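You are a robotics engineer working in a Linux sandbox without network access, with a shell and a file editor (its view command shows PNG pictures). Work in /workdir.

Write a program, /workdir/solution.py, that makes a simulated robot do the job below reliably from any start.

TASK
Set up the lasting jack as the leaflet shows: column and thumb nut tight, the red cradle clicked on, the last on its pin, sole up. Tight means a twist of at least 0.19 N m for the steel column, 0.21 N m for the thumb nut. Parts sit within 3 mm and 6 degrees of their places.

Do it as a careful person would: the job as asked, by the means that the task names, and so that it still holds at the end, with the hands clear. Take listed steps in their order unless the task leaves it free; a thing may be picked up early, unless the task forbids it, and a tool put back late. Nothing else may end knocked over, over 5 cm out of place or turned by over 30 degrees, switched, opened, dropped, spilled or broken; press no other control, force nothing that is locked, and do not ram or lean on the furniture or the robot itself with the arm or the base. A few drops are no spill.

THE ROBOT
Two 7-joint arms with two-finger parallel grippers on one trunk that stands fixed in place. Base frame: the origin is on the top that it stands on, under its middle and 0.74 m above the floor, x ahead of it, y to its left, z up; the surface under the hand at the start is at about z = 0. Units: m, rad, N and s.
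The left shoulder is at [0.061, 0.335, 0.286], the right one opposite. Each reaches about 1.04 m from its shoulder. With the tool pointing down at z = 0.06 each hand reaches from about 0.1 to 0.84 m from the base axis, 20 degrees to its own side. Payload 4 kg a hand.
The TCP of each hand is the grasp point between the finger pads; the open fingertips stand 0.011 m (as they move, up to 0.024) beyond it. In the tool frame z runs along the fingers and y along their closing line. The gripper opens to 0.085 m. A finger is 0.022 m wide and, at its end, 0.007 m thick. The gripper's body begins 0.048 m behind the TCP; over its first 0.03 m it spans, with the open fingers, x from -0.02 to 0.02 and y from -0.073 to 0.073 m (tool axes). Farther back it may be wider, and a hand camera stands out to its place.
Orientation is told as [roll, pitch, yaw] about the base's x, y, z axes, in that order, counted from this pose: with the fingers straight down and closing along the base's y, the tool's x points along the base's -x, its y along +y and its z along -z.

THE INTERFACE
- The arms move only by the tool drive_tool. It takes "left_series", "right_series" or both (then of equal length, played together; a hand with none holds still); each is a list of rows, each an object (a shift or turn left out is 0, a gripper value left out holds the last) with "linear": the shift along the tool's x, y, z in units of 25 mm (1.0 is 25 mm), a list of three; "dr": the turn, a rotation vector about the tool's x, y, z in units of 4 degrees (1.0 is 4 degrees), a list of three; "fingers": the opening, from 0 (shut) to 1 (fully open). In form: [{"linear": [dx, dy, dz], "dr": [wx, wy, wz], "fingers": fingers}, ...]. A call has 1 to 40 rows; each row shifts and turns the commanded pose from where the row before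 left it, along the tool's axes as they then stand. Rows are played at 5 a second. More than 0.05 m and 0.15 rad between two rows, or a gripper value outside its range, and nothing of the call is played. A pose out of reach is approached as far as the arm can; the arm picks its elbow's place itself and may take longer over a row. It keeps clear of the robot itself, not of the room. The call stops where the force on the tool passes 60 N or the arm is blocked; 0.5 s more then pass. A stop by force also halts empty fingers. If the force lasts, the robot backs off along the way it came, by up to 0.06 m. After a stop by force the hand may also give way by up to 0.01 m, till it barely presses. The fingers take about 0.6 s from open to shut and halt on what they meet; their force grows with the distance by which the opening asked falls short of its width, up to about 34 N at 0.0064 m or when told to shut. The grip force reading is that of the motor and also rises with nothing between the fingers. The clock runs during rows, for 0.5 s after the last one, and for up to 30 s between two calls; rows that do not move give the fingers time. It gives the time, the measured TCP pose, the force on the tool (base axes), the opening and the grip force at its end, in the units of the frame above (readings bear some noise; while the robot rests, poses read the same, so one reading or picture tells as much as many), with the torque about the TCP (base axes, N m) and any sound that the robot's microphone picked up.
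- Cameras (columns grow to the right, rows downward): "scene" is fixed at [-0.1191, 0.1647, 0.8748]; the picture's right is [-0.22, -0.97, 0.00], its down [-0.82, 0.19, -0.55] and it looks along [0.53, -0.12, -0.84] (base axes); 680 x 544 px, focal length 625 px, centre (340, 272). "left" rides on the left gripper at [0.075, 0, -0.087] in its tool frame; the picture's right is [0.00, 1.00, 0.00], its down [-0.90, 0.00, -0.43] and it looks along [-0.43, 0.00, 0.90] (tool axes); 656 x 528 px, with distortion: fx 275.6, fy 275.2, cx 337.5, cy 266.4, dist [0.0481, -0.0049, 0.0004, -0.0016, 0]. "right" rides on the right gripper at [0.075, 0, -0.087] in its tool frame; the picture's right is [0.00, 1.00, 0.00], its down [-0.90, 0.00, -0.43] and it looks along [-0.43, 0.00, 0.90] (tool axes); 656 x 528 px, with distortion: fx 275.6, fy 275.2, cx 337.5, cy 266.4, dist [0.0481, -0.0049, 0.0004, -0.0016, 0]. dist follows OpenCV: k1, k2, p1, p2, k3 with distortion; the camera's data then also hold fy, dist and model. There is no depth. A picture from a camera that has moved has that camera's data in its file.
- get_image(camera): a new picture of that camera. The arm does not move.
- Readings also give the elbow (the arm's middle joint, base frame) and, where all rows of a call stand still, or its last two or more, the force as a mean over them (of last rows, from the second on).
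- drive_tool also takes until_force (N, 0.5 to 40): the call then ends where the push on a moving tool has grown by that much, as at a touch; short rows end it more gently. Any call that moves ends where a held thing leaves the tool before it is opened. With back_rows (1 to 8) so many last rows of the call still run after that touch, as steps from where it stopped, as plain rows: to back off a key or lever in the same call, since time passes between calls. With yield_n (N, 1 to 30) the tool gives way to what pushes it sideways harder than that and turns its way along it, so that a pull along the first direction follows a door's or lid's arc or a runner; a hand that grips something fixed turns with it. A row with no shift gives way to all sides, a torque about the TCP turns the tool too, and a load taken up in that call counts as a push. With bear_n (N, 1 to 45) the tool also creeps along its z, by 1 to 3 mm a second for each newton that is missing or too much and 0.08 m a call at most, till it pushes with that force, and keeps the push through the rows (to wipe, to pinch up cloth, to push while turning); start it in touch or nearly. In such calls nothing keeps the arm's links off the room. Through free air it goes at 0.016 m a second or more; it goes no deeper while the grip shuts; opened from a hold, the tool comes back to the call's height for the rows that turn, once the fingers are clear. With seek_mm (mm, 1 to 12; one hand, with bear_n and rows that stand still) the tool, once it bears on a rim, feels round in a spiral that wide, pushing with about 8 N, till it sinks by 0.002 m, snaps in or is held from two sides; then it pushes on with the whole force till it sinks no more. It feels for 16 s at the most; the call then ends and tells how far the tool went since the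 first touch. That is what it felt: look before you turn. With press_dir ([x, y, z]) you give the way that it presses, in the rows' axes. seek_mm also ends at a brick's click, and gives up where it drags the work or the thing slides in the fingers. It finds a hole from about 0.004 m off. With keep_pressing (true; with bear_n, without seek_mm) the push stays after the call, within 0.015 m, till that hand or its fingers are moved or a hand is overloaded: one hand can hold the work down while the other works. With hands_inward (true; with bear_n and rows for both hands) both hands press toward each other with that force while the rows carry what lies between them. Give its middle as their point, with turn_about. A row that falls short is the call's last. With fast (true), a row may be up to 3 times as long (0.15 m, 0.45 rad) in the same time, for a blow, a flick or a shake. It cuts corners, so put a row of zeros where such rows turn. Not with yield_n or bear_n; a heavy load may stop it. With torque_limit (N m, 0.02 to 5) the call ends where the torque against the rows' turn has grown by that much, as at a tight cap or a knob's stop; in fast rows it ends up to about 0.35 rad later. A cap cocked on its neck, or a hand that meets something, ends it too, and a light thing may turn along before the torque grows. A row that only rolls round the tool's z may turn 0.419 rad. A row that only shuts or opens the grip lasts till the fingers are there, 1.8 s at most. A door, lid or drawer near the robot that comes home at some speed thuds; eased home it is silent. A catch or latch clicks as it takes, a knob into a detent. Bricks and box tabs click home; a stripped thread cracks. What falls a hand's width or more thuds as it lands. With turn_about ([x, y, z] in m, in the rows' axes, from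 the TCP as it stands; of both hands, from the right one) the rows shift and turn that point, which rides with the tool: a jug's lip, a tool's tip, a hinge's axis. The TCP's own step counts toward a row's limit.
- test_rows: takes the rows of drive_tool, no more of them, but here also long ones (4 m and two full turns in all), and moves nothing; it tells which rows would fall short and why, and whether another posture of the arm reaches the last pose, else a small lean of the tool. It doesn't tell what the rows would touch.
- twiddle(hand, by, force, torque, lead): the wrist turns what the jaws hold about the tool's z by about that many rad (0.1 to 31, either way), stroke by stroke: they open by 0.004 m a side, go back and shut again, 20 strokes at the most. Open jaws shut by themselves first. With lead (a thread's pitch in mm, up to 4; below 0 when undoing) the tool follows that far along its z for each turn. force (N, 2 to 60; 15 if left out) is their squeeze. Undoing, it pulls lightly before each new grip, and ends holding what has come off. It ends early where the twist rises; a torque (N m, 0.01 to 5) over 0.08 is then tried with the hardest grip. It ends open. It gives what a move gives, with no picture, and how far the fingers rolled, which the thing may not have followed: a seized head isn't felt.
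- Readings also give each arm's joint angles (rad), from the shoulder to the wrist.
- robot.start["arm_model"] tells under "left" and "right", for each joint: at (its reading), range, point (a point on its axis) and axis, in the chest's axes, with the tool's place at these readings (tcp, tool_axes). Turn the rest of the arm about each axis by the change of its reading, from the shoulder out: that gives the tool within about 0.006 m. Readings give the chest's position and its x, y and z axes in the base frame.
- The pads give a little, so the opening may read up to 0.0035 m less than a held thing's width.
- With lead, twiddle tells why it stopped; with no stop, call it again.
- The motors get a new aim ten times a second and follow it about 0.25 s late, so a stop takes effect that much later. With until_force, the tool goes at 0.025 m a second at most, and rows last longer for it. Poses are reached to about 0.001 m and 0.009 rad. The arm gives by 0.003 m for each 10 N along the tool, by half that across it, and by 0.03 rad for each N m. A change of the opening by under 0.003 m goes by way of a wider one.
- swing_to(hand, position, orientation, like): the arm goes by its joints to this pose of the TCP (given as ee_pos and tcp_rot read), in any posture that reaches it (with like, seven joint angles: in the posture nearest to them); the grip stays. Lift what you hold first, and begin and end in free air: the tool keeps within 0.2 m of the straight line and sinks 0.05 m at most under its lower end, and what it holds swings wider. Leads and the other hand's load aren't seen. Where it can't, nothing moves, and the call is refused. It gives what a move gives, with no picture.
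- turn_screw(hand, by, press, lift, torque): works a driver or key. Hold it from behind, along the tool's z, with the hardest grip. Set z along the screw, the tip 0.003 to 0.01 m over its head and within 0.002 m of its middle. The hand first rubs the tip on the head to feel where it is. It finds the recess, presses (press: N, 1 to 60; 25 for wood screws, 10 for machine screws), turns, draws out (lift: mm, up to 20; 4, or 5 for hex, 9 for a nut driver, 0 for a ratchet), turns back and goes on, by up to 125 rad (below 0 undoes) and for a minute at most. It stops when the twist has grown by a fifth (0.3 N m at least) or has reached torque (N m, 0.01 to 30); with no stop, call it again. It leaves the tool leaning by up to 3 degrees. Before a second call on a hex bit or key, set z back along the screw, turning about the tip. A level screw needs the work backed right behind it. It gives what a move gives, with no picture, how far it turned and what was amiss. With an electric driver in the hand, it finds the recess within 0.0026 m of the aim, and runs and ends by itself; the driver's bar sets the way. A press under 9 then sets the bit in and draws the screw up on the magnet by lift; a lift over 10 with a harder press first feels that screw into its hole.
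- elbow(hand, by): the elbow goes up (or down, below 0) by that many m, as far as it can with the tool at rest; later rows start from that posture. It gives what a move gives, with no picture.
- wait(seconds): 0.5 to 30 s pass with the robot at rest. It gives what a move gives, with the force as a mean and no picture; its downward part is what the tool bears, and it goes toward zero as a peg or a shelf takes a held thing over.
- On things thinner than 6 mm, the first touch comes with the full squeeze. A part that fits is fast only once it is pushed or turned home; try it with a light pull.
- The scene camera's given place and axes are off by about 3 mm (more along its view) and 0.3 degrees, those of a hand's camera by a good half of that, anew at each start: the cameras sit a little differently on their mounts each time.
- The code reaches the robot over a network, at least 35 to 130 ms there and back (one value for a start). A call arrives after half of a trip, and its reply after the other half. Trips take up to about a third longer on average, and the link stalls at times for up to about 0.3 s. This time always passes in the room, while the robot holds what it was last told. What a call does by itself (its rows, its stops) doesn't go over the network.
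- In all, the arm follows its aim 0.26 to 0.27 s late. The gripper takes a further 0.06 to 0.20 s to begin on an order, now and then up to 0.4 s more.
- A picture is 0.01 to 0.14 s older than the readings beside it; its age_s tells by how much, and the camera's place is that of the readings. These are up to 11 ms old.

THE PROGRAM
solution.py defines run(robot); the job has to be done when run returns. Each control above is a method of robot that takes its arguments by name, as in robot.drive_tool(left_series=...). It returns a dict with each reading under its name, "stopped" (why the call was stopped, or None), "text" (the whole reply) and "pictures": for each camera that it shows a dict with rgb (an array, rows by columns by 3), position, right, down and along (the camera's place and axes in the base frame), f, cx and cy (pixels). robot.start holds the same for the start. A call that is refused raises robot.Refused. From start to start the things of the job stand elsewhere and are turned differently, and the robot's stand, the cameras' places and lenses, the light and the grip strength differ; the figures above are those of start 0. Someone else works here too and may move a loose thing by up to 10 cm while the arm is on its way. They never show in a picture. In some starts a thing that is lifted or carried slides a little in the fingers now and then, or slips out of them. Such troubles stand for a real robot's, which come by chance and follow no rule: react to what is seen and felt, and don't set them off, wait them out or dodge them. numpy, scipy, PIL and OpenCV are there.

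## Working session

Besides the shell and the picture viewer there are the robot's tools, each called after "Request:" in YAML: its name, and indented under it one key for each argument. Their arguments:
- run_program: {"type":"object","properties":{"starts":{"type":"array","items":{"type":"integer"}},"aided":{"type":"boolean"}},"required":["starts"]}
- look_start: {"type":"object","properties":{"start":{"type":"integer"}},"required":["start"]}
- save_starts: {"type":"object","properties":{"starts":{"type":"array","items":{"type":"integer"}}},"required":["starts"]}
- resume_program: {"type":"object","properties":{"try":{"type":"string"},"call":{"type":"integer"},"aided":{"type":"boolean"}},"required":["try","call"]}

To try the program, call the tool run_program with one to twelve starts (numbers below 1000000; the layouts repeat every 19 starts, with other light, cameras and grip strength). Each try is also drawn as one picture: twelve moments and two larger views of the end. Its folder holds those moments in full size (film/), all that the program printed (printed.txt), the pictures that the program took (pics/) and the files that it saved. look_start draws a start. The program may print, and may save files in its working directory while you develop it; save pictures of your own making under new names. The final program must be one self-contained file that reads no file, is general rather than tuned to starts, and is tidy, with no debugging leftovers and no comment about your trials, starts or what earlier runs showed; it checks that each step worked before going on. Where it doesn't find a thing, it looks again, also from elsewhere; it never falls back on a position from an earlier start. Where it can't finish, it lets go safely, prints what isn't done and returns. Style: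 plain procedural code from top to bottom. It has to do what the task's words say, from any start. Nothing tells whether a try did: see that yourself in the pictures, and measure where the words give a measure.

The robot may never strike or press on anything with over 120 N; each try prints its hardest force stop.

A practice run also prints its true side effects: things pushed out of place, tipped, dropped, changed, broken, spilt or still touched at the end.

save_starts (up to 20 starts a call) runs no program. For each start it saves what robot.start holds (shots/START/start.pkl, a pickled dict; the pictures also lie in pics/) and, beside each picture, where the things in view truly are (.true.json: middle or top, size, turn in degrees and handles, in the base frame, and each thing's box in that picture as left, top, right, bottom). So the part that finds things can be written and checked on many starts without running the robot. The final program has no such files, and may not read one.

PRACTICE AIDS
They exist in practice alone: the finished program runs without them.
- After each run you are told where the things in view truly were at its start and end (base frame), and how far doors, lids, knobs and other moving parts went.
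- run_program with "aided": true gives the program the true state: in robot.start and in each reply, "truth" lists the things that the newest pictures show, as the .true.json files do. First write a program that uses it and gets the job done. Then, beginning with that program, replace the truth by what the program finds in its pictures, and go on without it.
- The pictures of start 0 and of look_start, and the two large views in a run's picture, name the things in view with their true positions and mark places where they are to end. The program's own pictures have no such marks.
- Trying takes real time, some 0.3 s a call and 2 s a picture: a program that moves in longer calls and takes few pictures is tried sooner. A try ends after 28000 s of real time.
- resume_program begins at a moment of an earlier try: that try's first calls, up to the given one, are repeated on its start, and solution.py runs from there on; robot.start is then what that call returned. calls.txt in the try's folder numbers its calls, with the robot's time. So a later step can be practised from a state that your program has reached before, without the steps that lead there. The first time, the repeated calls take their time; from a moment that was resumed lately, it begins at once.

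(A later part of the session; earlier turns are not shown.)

```bash
cd /workdir; cat src/e_plan.py; cat dev/tail.py; cat dev/state.py; cat dev/lg.sh; cat dev/ed.py
```

```text
# ---------------------------------------------------------------- planning grasps

# Where a part can be gripped (mm): the point between the pads, the axis they close along (None: any
# across a round part), its width there, how far the fingertips go past the point, and a cost.
# Grips that cost less than 1 also serve for fitting the part.
GRIPS = {
    "column": [((0, 0, 60), None, 33, 13, 0), ((0, 0, 40), None, 32, 12, 1), ((0, 0, 27), None, 32, 12, 1),
               ((0, 0, 37.5), 2, 75, 12, 3)],
    "pin": [((0, 0, 41), None, 9.4, 10.5, 0), ((0, 0, 8), None, 11.4, 6, 1), ((0, 0, 24), None, 25, 5, 1.5),
            ((0, 0, 26), 2, 52, 7, 3)],
    "slide": [((-35, 0, 92), 0, 18, 12, 0), ((-35, 0, 92), 1, 18, 12, 0.9), ((-35, 0, 45), 1, 18, 8, 1.5),
              ((-35, 0, 45), 0, 18, 8, 1.5), ((-5, 0, 5), 1, 30, 4, 2), ((-5, 0, 5), 2, 10, 10, 2)],
    "spacer": [((0, 0, 4.5), None, 26, 3, 0), ((0, 0, 4.5), 2, 9, 8, 3)],
    "nut": [((0, 0, 12), None, 32, 7, 0), ((0, 0, 9), 2, 18, 8, 3)],
    "cradle": [((0, 0, 9), 0, 22, 7, 0), ((0, 0, 11), 1, 58, 7, 0.9), ((0, 23, 10), 0, 22, 5, 2),
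               ((0, -23, 10), 0, 22, 5, 2), ((0, 0, 8), 2, 16, 8, 2)],
    "last": [((-16, 0, 9), 1, 55, 9, 0), ((-44, 0.4, 9), 1, 54, 9, 0.3), ((36, 0.8, 9), 1, 66, 8, 2),
             ((-30, 0, 33), 2, 66, 12, 1), ((-52, 0, 33), 2, 66, 12, 1), ((46, 1.4, 15), 2, 31, 12, 2)],
}
TILTS = ((0, 0.1, -0.1, 0.2, -0.2), (0.35, -0.35), (0.5, -0.5, 0.65, -0.65), (0.8, -0.8), (1.0, -1.0), (1.2, -1.2))
HOVER = 0.09  # how far back from a part the hand waits and looks
PLAY = 0.014  # how much wider than a part the fingers stand beside it


def grips(name, T, tilts=(0,)):
    """Ways to take the part as it lies at T, with the tool tilted by these angles from upright."""
    found, floor = [], apply(T, MODEL[name]["vertices"])[:, 2].min()
    for point, axis, width, past, cost in GRIPS[name]:
        point, width = apply(T, np.array(point) / 1000), width / 1000
        lever = np.linalg.norm((point - centre(name, T))[:2])
        if axis is not None:
            lines = [T[:3, axis], -T[:3, axis]]
        elif abs(T[2, 2]) > 0.95:
            lines = [(T @ turn)[:3, 1] for turn in symmetries(name)]
        else:
            lines = [side * unit(np.cross(T[:3, 2], UP)) for side in (1, -1)]
        for line, tilt in product(lines, tilts):
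            if abs(line[2]) > 0.6:
                continue
            along = pose(turn=tilt * line)[:3, :3] @ unit(line * line[2] - UP)
            if tilt == 0 and abs(along @ T[:3, 2]) > 0.9:
                along = T[:3, 2] * np.sign(along @ T[:3, 2])
            lowest = point[2] - 0.011 * abs(np.cross(line, along)[2]) - (width / 2 + 0.015) * abs(line[2])
            deepest = min(past / 1000, (lowest - floor - 0.0025) / -along[2])
            for reach, extra in ((deepest, 0), (deepest - 0.005, 1.5)):
                if reach > (0.0015 if extra else -0.005 * abs(tilt)):
                    grasp = inverse(T) @ pointing(point + along * (reach - fingertip(width)), along, line)
                    found.append(dict(name=name, grasp=grasp, width=width, play=PLAY, fits=cost < 1,
                                      cost=cost + extra + 0.8 * (tilt != 0) + 2 * abs(tilt) + 40 * lever))
    return found


def variants(grip, T):
    """The grip, and for tight places the same with less play and off to either side along the pads."""
    aside = unit(np.cross((T @ grip["grasp"])[:3, 1], UP)) @ T[:3, :3]
    narrow = dict(grip, play=PLAY / 2, cost=grip["cost"] + 1)
    return [grip, narrow] + [dict(narrow, grasp=pose(shift * aside) @ grip["grasp"], fits=False)
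                             for shift in (0.006, -0.006)]


def spread_for(grip):
    return min(OPEN, grip["width"] + grip["play"])


def spread_hand(grip):
    return pack(hand_boxes(spread_for(grip)))


def reach_in(hand, goal, grip, balls, then=()):
    """A posture from which the hand can go straight in to this pose and on, or None."""
    for back in (HOVER, HOVER + 0.05, HOVER - 0.03):
        for q in islice(postures(hand, backed(goal, back)), 3):
            if (arm_gap(hand, q, pack(hand_boxes(OPEN)), balls) > 0.012
                    and drivable(hand, q, [goal, *then], spread_hand(grip), balls, 0.0015) is not None):
                return q
    return None


def chance():
    """A random cost that grows with the setbacks, so that other ways get tried."""
    return RANDOM.random() * max(0, len(SETBACKS) - 1)


def effort(hand, q):
    """How awkward a posture is to take."""
    cramped = np.maximum(0, np.abs(q) - (ARM[hand]["range"][:, 1] - 0.25)).sum()
    return (0.25 * np.abs(q - joints(hand)) @ (1, 1, 1, 1, 0.5, 0.5, 0.3) + 0.3 * abs(q[2]) + 3 * cramped
            + 0.4 * chance())


def picks(name, T, suits, count, levels=TILTS):
    """Yields ways to lift the part from T with a grip that suits: hand, grip and the posture to begin in."""
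    own = as_balls(apply(T, MODEL[name]["cloud"]))
    balls = {hand: obstacles(hand, (name,), parked_arm(OTHER[hand])) for hand in HANDS}
    for tilts in levels:
        rated = []
        for plain in grips(name, T, tilts):
            for grip in variants(plain, T):
                goal = T @ grip["grasp"]
                room = box_gap(goal, spread_hand(grip), balls["left"])
                if room > 0.0015 and box_gap(goal, pack(hand_boxes(grip["width"] + 0.004)), own) > 0:
                    rated += [(grip["cost"] + effort(hand, q) + 300 * max(0, 0.01 - room), hand, grip)
                              for hand in HANDS for q in islice(postures(hand, goal), 1)]
                if not -0.009 < room < 0.004:
                    break
        ways = ((hand, grip, reach_in(hand, T @ grip["grasp"], grip, balls[hand], [raised(T @ grip["grasp"], 0.04)]))
                for _, hand, grip in sorted(rated, key=lambda r: r[0]) if suits(hand, grip))
        yield from islice((way for way in islice(ways, 24) if way[2] is not None), count)


def remembering(test):
    """A test of a hand with a grip, made to remember its answers; turns of a round part make no difference."""
    known = {}

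    def remembered(hand, grip):
        rows = grip["grasp"][2:3] if MODEL[grip["name"]]["round"] else grip["grasp"][:3]
        key = (hand, grip["width"], grip["play"], grip["fits"], *np.round(rows * (1, 1, 1, 5), 2).ravel())
        if key not in known:
            known[key] = bool(test(hand, grip))
        return known[key]

    return remembered


def fitting(hand, grip):
    """How this hand can bring the part it holds so to its seat: the seat, a posture and the stroke for screwing."""
    name, grasp = grip["name"], grip["grasp"]
    if not grip["fits"] or (seat(name) @ grasp)[2, 2] > (-0.997 if name in THREAD else -0.88):
        return None
    balls = obstacles(hand, (name,), parked_arm(OTHER[hand]))
    seats = [seat(name) @ turn for turn in symmetries(name)]
    room = np.array([box_gap(T @ grasp, spread_hand(grip), balls) for T in seats])
    for steps in (8, 6, 5, 4, 3) if name in THREAD else (0,):
        stroke, rated = steps * np.pi / 12, []
        for k, T in enumerate(seats):
            least = room[np.arange(k - steps, k + 1)].min()
            if least > (0.004 if steps else 0.0015):
                rated += [(effort(hand, q) + 300 * max(0, 0.008 - least), k, q)
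                          for q in islice(postures(hand, raised(T, ENTRY[name] + 0.04) @ grasp), 2)]
        for _, k, q in sorted(rated, key=lambda r: r[0])[:12]:
            goal = seats[k] @ grasp
            moves = [goal, goal @ spin(stroke / 2), goal @ spin(stroke), backed(goal @ spin(stroke), HOVER)]
            if drivable(hand, q, moves, spread_hand(grip), balls, 0.0015) is not None:
                return seats[k], q, stroke
    return None


def takes_beside(grip, T):
    """The best grips for the part standing at T which the other hand can take while it is held with this grip."""
    giving = [hand_balls(backed(grip["grasp"], back), grip["width"] + PLAY * share)
              for back, share in ((0, 0), (0, 1), (0.015, 1), (0.04, 1))]

    def clear(take):
        shut = pack(hand_boxes(take["width"]))
        return (all(box_gap(backed(take["grasp"], back), spread_hand(take), giving[0]) > 0.003
                    for back in (0, 0.015, 0.04))
                and all(box_gap(take["grasp"], shut, balls) > 0.003 for balls in giving)
                and box_gap(backed(take["grasp"], HOVER), pack(hand_boxes(OPEN)), giving[0]) > 0.012)

    return [take for take in grips(grip["name"], T) if take["fits"] and clear(take)]


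def meeting(giver, grip, takes):
    """Where the other hand can take the part over with one of these grips: both postures and its grip, or None."""
    name, taker, grasp = grip["name"], OTHER[giver], grip["grasp"]
    around = {hand: obstacles(hand, (name,), np.empty((0, 4))) for hand in HANDS}
    loaded = pack(hand_boxes(grip["width"]) + part_boxes(name, grasp))
    giving, spread = hand_balls(grasp, grip["width"]), pack(hand_boxes(OPEN))
    takes = sorted(takes, key=lambda t: t["cost"] - 100 * box_gap(t["grasp"], pack(hand_boxes(t["width"])), giving))

    def waiting(hand, T):
        return [q for q in islice(postures(hand, backed(T, HOVER)), 1)
                if arm_gap(hand, q, spread, around[hand]) > 0.025]

    places = product((0.28, 0.37, 0.46), (0, 0.1, -0.1, 0.2, -0.2), (0.21, 0.3, 0.4, 0.5))
    for place in sorted(places, key=lambda p: abs(p[0] - 0.37) + abs(p[1]) + 2 * p[2]) if takes else []:
        rated = []
        for take, roll in product(takes[:3], (0.1, 0.8, -0.8, 1.4, -1.4, 3.0, 2.4, -2.4)):
            # The two tools come from the sides, and from ahead or above where they are not opposed.
            a, b = grasp[:3, 2], take["grasp"][:3, 2]
            across = unit(a - b)
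            common = unit(a + b) if a @ b > -0.98 else unit(np.cross(across, grasp[:3, 1]))
            wanted = np.array([0, -SIDE[giver], 0]), np.array([np.sin(roll), 0, -np.cos(roll)])
            T = pointing(place, *wanted) @ inverse(pointing(MODEL[name]["centre"], across, common))
            rated += [(take["cost"] + effort(giver, q) + effort(taker, other), T, q, take)
                      for q in waiting(giver, T @ grasp) for other in waiting(taker, T @ take["grasp"])]
        for _, T, q, take in sorted(rated, key=lambda r: r[0])[:4]:
            q = drivable(giver, q, [T @ grasp], loaded, obstacles(giver, (name,), parked_arm(taker)), 0.025)
            if q is not None:
                balls = obstacles(taker, (name,), arm_balls(giver, q, grip["width"]))
                q_take = reach_in(taker, T @ take["grasp"], take, balls)
                if q_take is not None:
                    return q, q_take, take
    return None


def free_spots(near, count):
    """Places on the bench with room for any part, the handiest first."""
    balls = standing_things()
    balls = balls[balls[:, 2] < 0.3]
    rated, spots = [], []
    for x, y in product(np.arange(0.19, 0.7, 0.03), np.arange(-0.6, 0.61, 0.03)):
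        spot = np.array([x, y, 0])
        room = (np.hypot(balls[:, 0] - x, balls[:, 1] - y) - balls[:, 3]).min()
        if room > 0.05 and on_bench(spot, 0.1):
            rated.append((0.3 * np.linalg.norm(spot - near * (1, 1, 0)) + np.hypot(x - 0.36, y)
                          - 4 * min(room, 0.11) + 0.15 * chance(), spot))
    for _, spot in sorted(rated, key=lambda r: r[0]):
        if len(spots) < count and all(np.linalg.norm(spot - other) > 0.07 for other in spots):
            spots.append(spot)
    return spots


def release_height(grip, rest):
    """How far above the bench the part, turned to rest in this way, has to be let go for the hand to stay clear."""
    return max(0.0, 0.002 - lowest_point(rest @ grip["grasp"], spread_hand(grip), ROOM["planes"][0]))


def can_rest(grip, rest, drop=0.0):
    return release_height(grip, rest) < max(drop, 0.008 if grip["name"] == "spacer" else 0.0005)


def putting(hand, grip, near, rest, useful=lambda T: True, spots=8, drop=0.0):
    """Where this hand can put down the part that it holds so: its pose and a posture, or None."""
    name, grasp = grip["name"], grip["grasp"]
    balls = obstacles(hand, (name,), parked_arm(OTHER[hand]))
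    loaded = pack(hand_boxes(spread_for(grip)) + part_boxes(name, grasp))
    for spot in free_spots(near, spots) if can_rest(grip, rest, drop) else []:
        rated = []
        for yaw in np.arange(12) * np.pi / 6:
            T = pose(spot + release_height(grip, rest) * UP) @ spin(yaw) @ pose(-centre(name, rest) * (1, 1, 0)) @ rest
            if box_gap(T @ grasp, loaded, balls) > 0.02:
                rated += [(effort(hand, q), T, q) for q in islice(postures(hand, raised(T, 0.04) @ grasp), 1)]
        for _, T, q in sorted(rated, key=lambda r: r[0])[:2]:
            moves = [T @ grasp, backed(T @ grasp, HOVER)]
            if drivable(hand, q, moves, spread_hand(grip), balls, 0.0015) is not None and useful(T):
                return T, q
    return None


def lowered(name, T):
    """The pose brought over the origin and down till the part touches the bench."""
    R = pose(turn=T[:3, :3])
    return raised(R, -apply(R, MODEL[name]["vertices"])[:, 2].min())


def nudging(name):
    """How shut fingers can push a part that no hand can take into the open: hand, posture and poses, or None."""
    T, shut = WHERE[name], pack(hand_boxes(0.0))
    cloud, middle, body = apply(T, MODEL[name]["cloud"]), centre(name, T), pack(part_boxes(name, np.eye(4)))
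    balls = {hand: obstacles(hand, (name,), parked_arm(OTHER[hand])) for hand in HANDS}
    rated = []
    for heading, aside in product(np.arange(16) * np.pi / 8, (0, 0.007, -0.007)):
        way, across = spin(heading)[:3, 0], spin(heading)[:3, 1]
        rooms = [box_gap(pose(far * way) @ T, body, balls["left"]) for far in (0, 0.02, 0.04, 0.06)]
        if min(rooms) < min(0, rooms[0]) - 0.004 or not on_bench(middle + 0.06 * way, 0.08):
            continue
        tip = middle + (((cloud - middle) @ way).min() - 0.017) * way + aside * across
        for R in ORIENTATIONS[:108]:
            tip[2] = cloud[:, 2].min() + 0.003 + 0.014 * np.hypot(*R[:2, 2])
            start = pose(tip) @ backed(R, fingertip(0.0))
            room = min(box_gap(pose(far * way) @ start, shut, balls["left"]) for far in (0, 0.035, 0.07))
            if room > 0.002 and box_gap(start, shut, as_balls(cloud)) > 0.002:
                cost = R[2, 2] * 3 + 40 * abs(aside) - 40 * rooms[-1] - 50 * min(room, 0.01) + 0.5 * RANDOM.random()
                rated.append((cost, [start, pose(0.07 * way) @ start, backed(pose(0.065 * way) @ start, HOVER)]))
    for (_, poses), hand in product(sorted(rated, key=lambda r: r[0])[:200], HANDS):
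        for q in islice(postures(hand, backed(poses[0], HOVER)), 2):
            if drivable(hand, q, poses, shut, balls[hand], 0.0015) is not None:
                return dict(hand=hand, q=q, nudge=poses)
    return None


def plan_for(name):
    """The simplest plan that gets the part on; where it is hemmed in, one that moves a neighbour or nudges it.

    A plan tells the hand, grip and posture with which a part is picked up; under "takes" the grips with
    one of which the other hand takes it over; and under "rest" how it is then put down for another go.
    """
    def fitting_takes(hand, grip):
        return [take for take in takes_beside(grip, seat(name)) if can_fit(OTHER[hand], take)]

    def standing_takes(_, grip):
        return takes_beside(grip, np.eye(4))

    can_fit = remembering(fitting)
    can_pass = remembering(lambda hand, grip: meeting(hand, grip, fitting_takes(hand, grip)))
    can_right = remembering(lambda hand, grip: meeting(hand, grip, standing_takes(hand, grip)))

    def straight(T):
        """Picking the part up so that it can be fitted as it is held."""
        for hand, grip, q in picks(name, T, can_fit, 1, TILTS[:2]):
            return dict(hand=hand, grip=grip, q=q)

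    def passing(T):
        """Passing it to the other hand, which takes it the way it is fitted."""
        for hand, grip, q in picks(name, T, can_pass, 1, TILTS[:3]):
            return dict(hand=hand, grip=grip, q=q, takes=fitting_takes(hand, grip))

    def moving(T):
        """Putting it down the right way up where it is easier to take."""
        useful = passing if name == "last" else straight
        for hand, grip, q in picks(name, T, lambda _, grip: can_rest(grip, np.eye(4)), 2):
            if putting(hand, grip, T[:3, 3], np.eye(4), useful):
                return dict(hand=hand, grip=grip, q=q, rest=np.eye(4), useful=useful)

    def righting(T):
        """Passing it to the other hand, which puts it down the right way up."""
        for hand, grip, q in picks(name, T, can_right, 1, TILTS[:3]) if T[2, 2] < 0.9 else []:
            return dict(hand=hand, grip=grip, q=q, takes=standing_takes(hand, grip), rest=np.eye(4))

    def clearing(T, part=name):
        """Putting a part down in the open as it lay."""
        for hand, grip, q in picks(part, T, lambda *_: True, 3):
            if putting(hand, grip, T[:3, 3], lowered(part, T)):
                return dict(hand=hand, grip=grip, q=q, rest=lowered(part, T))

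    turning = (passing, moving) if name == "last" else (moving, passing)
    for make in (straight, *turning, righting, clearing):
        plan = make(WHERE[name])
        if plan:
            return plan
    middle = centre(name, WHERE[name])
    distances = {other: np.linalg.norm(centre(other, WHERE[other]) - middle) - MODEL[other]["size"] / 2
                 for other in ORDER if other in WHERE and other not in DONE and other != name}
    for other in sorted(distances, key=distances.get):
        plan = distances[other] < 0.11 and clearing(WHERE[other], other)
        if plan:
            return plan
    plan = nudging(name)
    if plan is None:
        lose(name)
        raise Trouble(f"no hand can take the {name} as it lies")
    return plan


# ================================================================ DEV LOGGING
import pickle as _pk, time as _tm, traceback as _tb, copy as _cp
_F = open('log.txt', 'w'); _N = [0, 0]; _TRUE = {}
_NAMES = {'brass pin':'pin','toe slide':'slide','black spacer':'spacer','green last':'last','steel column':'column','thumb nut':'nut','toe cradle':'cradle','pin holder':'holder','leaflet':'leaflet'}
np.set_printoptions(precision=3, suppress=True, linewidth=220)
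def _log(*a):
    _F.write(' '.join(str(x) for x in a) + '\n'); _F.flush()
def _mm(v): return '[' + ' '.join('%.1f' % (x * 1000) for x in v) + ']'
def _dg(v): return '[' + ' '.join('%.1f' % np.degrees(x) for x in v) + ']'
def _P(T): return 'None' if T is None else _mm(T[:3, 3]) + ' tilt %.1f yaw %.1f' % (np.degrees(np.arccos(np.clip(T[2, 2], -1, 1))), np.degrees(np.arctan2(T[1, 0], T[0, 0])))
def _vs(name, T):
    t = _TRUE.get(name)
    if t is None or T is None: return ''
    V = MODEL[name]['vertices']; c = apply(T, (V.max(0) + V.min(0)) / 2)
    return ' | err ' + _mm(c - t['centre']) + ' true tilt %s yaw %s' % (t.get('tilt'), t.get('yaw'))
_call0 = call
def call(control, **k):
    try: r = _call0(control, **k)
    except Trouble as e:
        _N[1] += 0; _log('   REFUSED', control, e, k.get('like')); raise
    _N[1] += 1
    h = k.get('hand') or k.get('camera') or ('left' if 'left_series' in k else 'right')
    if r.get('truth'):
        tr = r['truth']; tr = tr['things'] if isinstance(tr, dict) else tr
        for t in tr: _TRUE[_NAMES.get(t['name'], t['name'])] = t
    o = {a: b for a, b in k.items() if a not in ('left_series', 'right_series', 'hand', 'camera', 'position', 'orientation', 'like')}
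    s = '   #%d %.1f %s %s%s' % (_N[1], READ['clock'], control[:5], h[0], len(k.get(h + '_series', ())) or '')
    if h in HANDS and control != 'get_image':
        s += ' p%s r%s F%s T%s w%.1f g%.0f' % (_mm(r[h + '_ee_pos']), _dg(r[h + '_tcp_rot']), r[h + '_contact_force'], r[h + '_ft_torque'], r[h + '_grip_width'] * 1000, r[h + '_grip_force'])
    if 'like' in k:
        d = joints(h) - k['like']; s += ' dq %.2f' % np.abs(d).max()
        if np.abs(d).max() > 0.15: s += ' OFFPOSTURE like %s got %s' % (np.round(k['like'], 2), np.round(joints(h), 2))
    extra = {a: b for a, b in r.items() if not a.startswith(('left', 'right', 'chest')) and a not in ('clock', 'stopped', 'text', 'pictures', 'truth')}
    _log(s, o or '', extra or '', ('STOP ' + str(r['stopped'])[:110]) if r['stopped'] else '')
    if 'seek_mm' in k or 'bear_n' in k or extra: _log('      TEXT', [l for l in r['text'].split('\n') if not l.startswith(('left', 'right', 'chest', 'clock'))][:4])
    if control == 'get_image':
        p = r['pictures'][k['camera']]
        _pk.dump({**p, 'rgb': cv2.imencode('.png', p['rgb'])[1], 'cam': k['camera'], 'read': {a: b for a, b in READ.items() if a.startswith(('left', 'right'))}, 'truth': r.get('truth'), 'call': _N[1],
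                  'state': _cp.deepcopy(dict(MOUNT=MOUNT, ROOM=ROOM, WHERE=WHERE, HELD=HELD, MISSING=MISSING, DONE=DONE))}, open('v%03d.pkl' % _N[0], 'wb'))
        _log('      PIC v%03d' % _N[0]); _N[0] += 1
    return r
def _wrap(name, after=None, before=None):
    if name not in globals(): return
    f = globals()[name]
    def safe(fn, *a):
        try: return fn(*a)
        except Exception as e: return 'LOGERR %r' % e
    def g(*a, **k):
        if before: _log('>', name, safe(before, *a), k or '')
        t0 = _tm.process_time()
        try: r = f(*a, **k)
        except Trouble as e:
            if before or not getattr(e, 'seen', 0): _log('!!', name, 'TROUBLE', e)
            e.seen = 1; raise
        if after: _log('<', name, safe(after, r, *a), 'cpu %.1f' % (_tm.process_time() - t0))
        return r
    globals()[name] = g
def _plan(r, name, *a):
    if 'nudge' in r: return 'NUDGE %s %s -> %s' % (r['hand'], _P(r['nudge'][0]), _P(r['nudge'][1]))
    return name + ' ' + ('None' if r is None else '%s %s %s w%.0f tilt %.0f q %s' % (r['grip']['name'], [k for k in r if k in ('takes', 'rest', 'useful')], r['hand'], r['grip']['width'] * 1000, np.degrees(np.arccos(np.clip(-(WHERE.get(name, np.eye(4)) @ r['grip']['grasp'])[2, 2], -1, 1))), r['q']))
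_wrap('find', lambda r, n, *a: '%s %s %.2f%s' % (n, _P(r[0]), r[1], _vs(n, r[0])))
_wrap('calibrate', lambda r, p: _P(WHERE['plate']) + ' agr %.2f ' % agreement('plate', WHERE['plate'], p[-6:]) + ' '.join(c + _mm(M[:3, 3]) + _dg(turn_between(np.eye(4), M)) for c, M in MOUNT.items()))
_wrap('map_bench', lambda r, p: '%s leaflet %s' % (ROOM['bench'].ravel(), _P(WHERE.get('leaflet'))))
_wrap('plan_for', _plan)
_G0 = {}
def _g0(h, *a): _G0[h] = HELD[h]['grasp']; return h + ' ' + HELD[h]['name']
def _ab(h): return 'off seat %s' % _mm(off_seat(HELD[h]['name'], held_pose(h))) if h in HELD else ''
_wrap('check_grasp', lambda r, h, *a: 'part moved in tool axes %s %s%s -> %s' % (_mm(apply(inverse(HELD[h]['grasp']), MODEL[HELD[h]['name']]['centre']) - apply(inverse(_G0[h]), MODEL[HELD[h]['name']]['centre'])), _dg(turn_between(_G0[h], HELD[h]['grasp'])), _vs(HELD[h]['name'], held_pose(h)), _P(held_pose(h))), _g0)
_wrap('close_on', lambda r, h, g, T: '%s w %.1f %s%s' % (g['name'], opening(h) * 1000, _P(T), _vs(g['name'], T)))
_wrap('pick_up', lambda r, h, g, q: '%s missing %s' % (g['name'], list(MISSING)), lambda h, g, q: '%s %s %s' % (h, g['name'], _P(WHERE[g['name']])))
_wrap('search', lambda r, n: n + _P(WHERE.get(n)) + _vs(n, WHERE.get(n)), lambda n: n)
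_wrap('insert', lambda r, h, t: _ab(h), lambda h, t: h + ' ' + _P(t))
_wrap('screw_down', lambda r, h, *a: '%s %s' % (r, _ab(h)), lambda h, t, s: '%.2f' % s)
_wrap('press_home', lambda r, h, *a: '%s %s' % (r, _ab(h)))
_wrap('on_its_way', lambda r, n, *a: '%s %.2f off seat %s%s' % (n, r[1], _mm(off_seat(n, r[0])), _vs(n, r[0])))
_wrap('look_at_load', lambda r, h: len(r))
_wrap('lose', lambda r, n: n)
_bf0 = best_fit
def best_fit(name, T, pictures, *a, **k):
    r = _bf0(name, T, pictures, *a, **k)
    import sys
    if sys._getframe(1).f_code.co_name in ('pick_up', 'check_grasp', 'examine'): _log('  fit', name, '%.2f moved' % r[1], _mm(centre(name, r[0]) - centre(name, T)), '%.1f' % np.degrees(apart(T, r[0])), _vs(name, r[0]))
    return r
_wrap('fitting', None); _wrap('travel', None); _wrap('go_in', None)
_wrap('put_down', lambda r, *a: '', lambda h, *a: h)
_wrap('pass_over', lambda r, *a: '', lambda h, *a: h)
_wrap('take_in_place', lambda r, *a: '', lambda h, *a: h)
_wrap('free_hands', lambda r, *a: '', lambda *a: '')
_wrap('fit', lambda r, n: n, lambda n: '=========== ' + n)
_run0 = run
def run(robot):
    _pk.dump({k: v for k, v in robot.start.items() if k != 'pictures'}, open('start.pkl', 'wb'))
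    try: _run0(robot)
    except Exception:
        _log(_tb.format_exc()); print(_tb.format_exc()[-400:])
    _log('END', READ['clock'], 'cpu', _tm.process_time())
_wrap('which_way_round', lambda r, n, *a: '%s %s %.2f%s' % (n, _P(r[0]), r[1], _vs(n, r[0])))
_wrap('confirm', lambda r, n, *a: n); _wrap('meet', None)
_fit0 = fit
def fit(name):
    try: return _fit0(name)
    except ValueError:
        _log(_tb.format_exc()); raise
_wrap('examine', lambda r, n, *a: '%s %s %.2f%s' % (n, _P(r[0]), r[1], _vs(n, r[0]))); _wrap('look_at_unseen', lambda r, p: len(r))
import sys,os; os.environ['OMP_NUM_THREADS']=os.environ['OPENBLAS_NUM_THREADS']='1'; sys.path.insert(0,'/workdir/dev')
from data import *
exec(source(ALL)); G=globals()
np.set_printoptions(precision=3,suppress=True,linewidth=200)
def lastpic(d): return sorted(glob.glob(f'/workdir/runs/{d}/v*.pkl'))[-1]
def why(name,T,levels=None):
    from collections import Counter
    own = as_balls(apply(T, MODEL[name]["cloud"])); balls = {hand: obstacles(hand, (name,), parked_arm(OTHER[hand])) for hand in HANDS}
    for tilts in levels or TILTS:
        c=Counter(); best=-1
        for g in grips(name,T,tilts):
            goal=T@g['grasp']; room=box_gap(goal,spread_hand(g),balls['left']); best=max(best,room)
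            if room<=0.0015: c['room']+=1; continue
            if box_gap(goal, pack(hand_boxes(g["width"] + 0.004)), own)<=0: c['own']+=1; continue
            for h in HANDS:
                if not list(islice(postures(h,goal),1)): c[h+' ik']+=1
                elif reach_in(h,goal,g,balls[h]) is None: c[h+' in']+=1
                elif reach_in(h,goal,g,balls[h],[raised(goal,0.04)]) is None: c[h+' lift']+=1
                else: c[h+' OK']+=1
        print(tilts,dict(c),round(best,4))
#!/bin/bash
# lg.sh RUN_start from-pattern count
f=$(ls -d /workdir/runs/$1)/log.txt
grep -v "get_i\|TEXT \['taken\|drive [lr]2 \|TEXT \[\"stopped in\|^      PIC" $f | sed -e 's/{.stopped in row.*} STOP/STOP/; s/{.stopped (.*} STOP/STOP/; s/stopped in row/row/; s/(right hand)//; s/(left hand)//; s/the force on the tool changed by as much.*/FORCE/; s/, /,/g' | grep -m1 -A${3:-40} -- "$2" | cut -c1-${4:-190}
def sub(f,a,b):
    f='/workdir/src/'+f+'.py'; s=open(f).read(); assert s.count(a)==1,(f,s.count(a),a); open(f,'w').write(s.replace(a,b,1))
def setdef(f,name,text):
    import re
    f='/workdir/src/'+f+'.py'; s=open(f).read(); i=s.index('\ndef %s('%name)+1
    m=re.search(r'\n\n\n(?=\S)',s[i:]); j=i+m.start()+1 if m else len(s)
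    if not text.strip(): j+=2
    open(f,'w').write(s[:i]+text.lstrip('\n')+s[j:])
```

```bash
cd /workdir; dev/lg.sh 035_start65 "=========== cradle" 60 220 | tail -38; echo; for d in runs/035_start*; do echo $d $(grep -c "'pop'" $d/log.txt) $(grep -A14 "< insert" $d/log.txt | grep -o "heard': '[a-z, ]*'" | tr '\n' ' '); done
```

```text
< insert off seat [0.3 0.3 7.5] cpu 0.1
< press_home True off seat [0.3 0.3 7.5] cpu 0.0
   #325 703.6 drive l3 p[288.6 79.0 146.8] r[0.0 -0.1 90.1] F[0.0,-0.1,-0.2] T[-0.04,-0.01,0.01] w72.3 g0  {'heard': 'pop'} 
      TEXT ['heard: pop']
   #326 706.0 drive l8 p[288.2 76.9 238.2] r[0.0 -0.1 90.1] F[-0.7,-0.9,-0.4] T[0.0,0.01,-0.02] w72.1 g0   
   #327 707.4 drive l3 p[288.2 76.9 238.1] r[0.0 -0.1 90.1] F[-0.1,-0.4,0.0] T[0.0,0.0,-0.03] w85.1 g0   
< on_its_way cradle 0.86 off seat [0.3 0.1 4.7] | err [-0.3 0.3 -1.4] true tilt 0 yaw -90.0 cpu 0.0
< confirm cradle cpu 0.0
< fit cradle cpu 1.3
> fit =========== last 
< plan_for last last ['takes'] left w55 tilt 0 q [-0.082  0.551  0.     1.806 -0.     0.784  2.046] cpu 1.8
> pick_up left last [507.2 379.6 0.0] tilt 0.0 yaw 67.5 
   #330 713.4 swing l p[424.4 184.8 218.3] r[0.2 0.4 79.0] F[-1.1,0.2,1.2] T[-0.03,0.01,-0.02] w85.1 g0 dq 0.00   
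   #331 716.1 swing l p[501.2 364.8 192.0] r[-0.1 0.2 67.5] F[0.5,-0.6,1.0] T[0.03,0.0,-0.01] w85.1 g0 dq 0.01   
   #332 717.6 swing l p[500.8 364.5 111.4] r[0.0 0.1 67.5] F[-0.5,-0.4,1.1] T[0.0,-0.02,0.0] w85.1 g0 dq 0.02   
  fit last 0.88 moved [0.4 0.1 0.0] 0.1  | err [-0.1 0.1 0.1] true tilt 0 yaw -22.0
   #335 720.4 drive l3 p[500.6 364.5 111.8] r[-0.1 0.1 67.5] F[-0.5,0.3,0.3] T[0.05,0.02,0.0] w69.1 g0   
   #336 723.8 drive l6 p[501.3 366.1 57.7] r[-0.1 0.1 67.5] F[0.3,0.4,-0.4] T[0.0,0.01,0.01] w69.1 g0 {'until_force': 6}  
   #337 725.3 drive l4 p[501.1 364.5 56.7] r[0.2 -0.2 67.5] F[-0.4,-0.5,-0.5] T[-0.02,-0.01,0.03] w69.1 g0 {'until_force': 6}  
   #338 728.0 drive l5 p[502.0 364.7 21.9] r[0.2 -0.2 67.5] F[-0.6,-0.3,-0.3] T[-0.03,-0.01,-0.02] w69.1 g0 {'until_force': 6}  
   #339 729.6 drive l3 p[502.0 364.7 22.1] r[0.2 -0.2 67.5] F[0.4,0.1,-0.9] T[0.05,-0.02,-0.03] w54.6 g45   
< close_on last w 54.6 [507.6 379.7 0.0] tilt 0.0 yaw 67.5 | err [-0.1 0.1 0.1] true tilt 1 yaw -22.0 cpu 0.0
   #340 732.5 drive l5 p[502.2 365.3 63.0] r[0.2 -0.2 67.5] F[0.4,-0.3,-2.6] T[0.0,0.0,0.09] w54.6 g44 {'until_force': 14}  
< pick_up last missing [] cpu 0.3
> pass_over left 
   #341 737.3 swing l p[502.2 365.5 362.7] r[0.1 -0.2 67.5] F[0.4,-0.4,-1.6] T[-0.05,0.01,-0.01] w54.6 g45 dq 0.04   
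   #342 740.8 swing l p[378.8 29.4 335.6] r[17.4 56.1 86.6] F[-0.6,-1.0,-2.3] T[0.02,-0.02,-0.05] w54.6 g45 dq 0.04   
   #343 743.7 drive l11 p[375.3 -100.0 372.8] r[89.8 44.1 -179.7] F[-0.4,-1.0,-3.0] T[-0.05,-0.02,0.03] w54.6 g45   
   #344 745.6 drive l6 p[376.4 -98.8 216.3] r[89.9 43.9 179.9] F[0.6,0.5,-3.1] T[0.01,0.01,0.02] w54.6 g44   
   #345 747.7 swing r p[491.3 -302.4 393.7] r[-23.0 3.5 146.8] F[1.2,0.0,-0.3] T[0.0,-0.06,0.02] w85.3 g0 dq 0.11   
   #346 749.6 swing r p[411.2 -246.1 248.0] r[-2.1 -51.3 106.4] F[-0.7,-0.1,-0.2] T[-0.01,-0.02,-0.02] w85.3 g0 dq 0.01   
   #347 752.4 drive r11 p[395.0 -214.3 234.5] r[90.0 -43.8 0.2] F[0.5,-0.3,0.6] T[-0.03,-0.01,-0.02] w85.3 g0   
> check_grasp left last 
  fit last 0.72 moved [-0.0 -0.6 0.5] 1.6  | err [-0.2 -0.7 0.2] true tilt 90 yaw 1.0
< check_grasp part moved in tool axes [0.3 0.4 0.6] [-1.4 -0.7 0.2] | err [-0.2 -0.7 0.2] true tilt 90 yaw 1.0 -> [365.3 -121.7 205.5] tilt 89.8 yaw -178.7 cpu 0.2
   #352 756.8 drive r3 p[395.1 -214.3 234.6] r[90.0 -43.9 0.3] F[0.1,0.4,-0.5] T[0.02,0.01,0.0] w68.5 g0   
   #353 760.3 drive r6 p[398.5 -157.7 236.3] r[89.8 -44.4 1.5] F[-0.1,0.8,0.3] T[-0.01,0.0,0.0] w68.5 g0 {'until_force': 6}  
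   #354 761.8 drive r4 p[397.5 -157.2 236.9] r[90.7 -44.2 1.3] F[-0.1,-0.6,-0.2] T[0.01,0.0,-0.03] w68.5 g0 {'until_force': 6}  

runs/035_start57 0
runs/035_start58 0
runs/035_start59 0
runs/035_start60 0
runs/035_start61 0
runs/035_start62 0
runs/035_start63 0
runs/035_start64 0
runs/035_start65 1 heard': 'pop'
runs/035_start66 0
runs/035_start67 0
runs/035_start68 0
```

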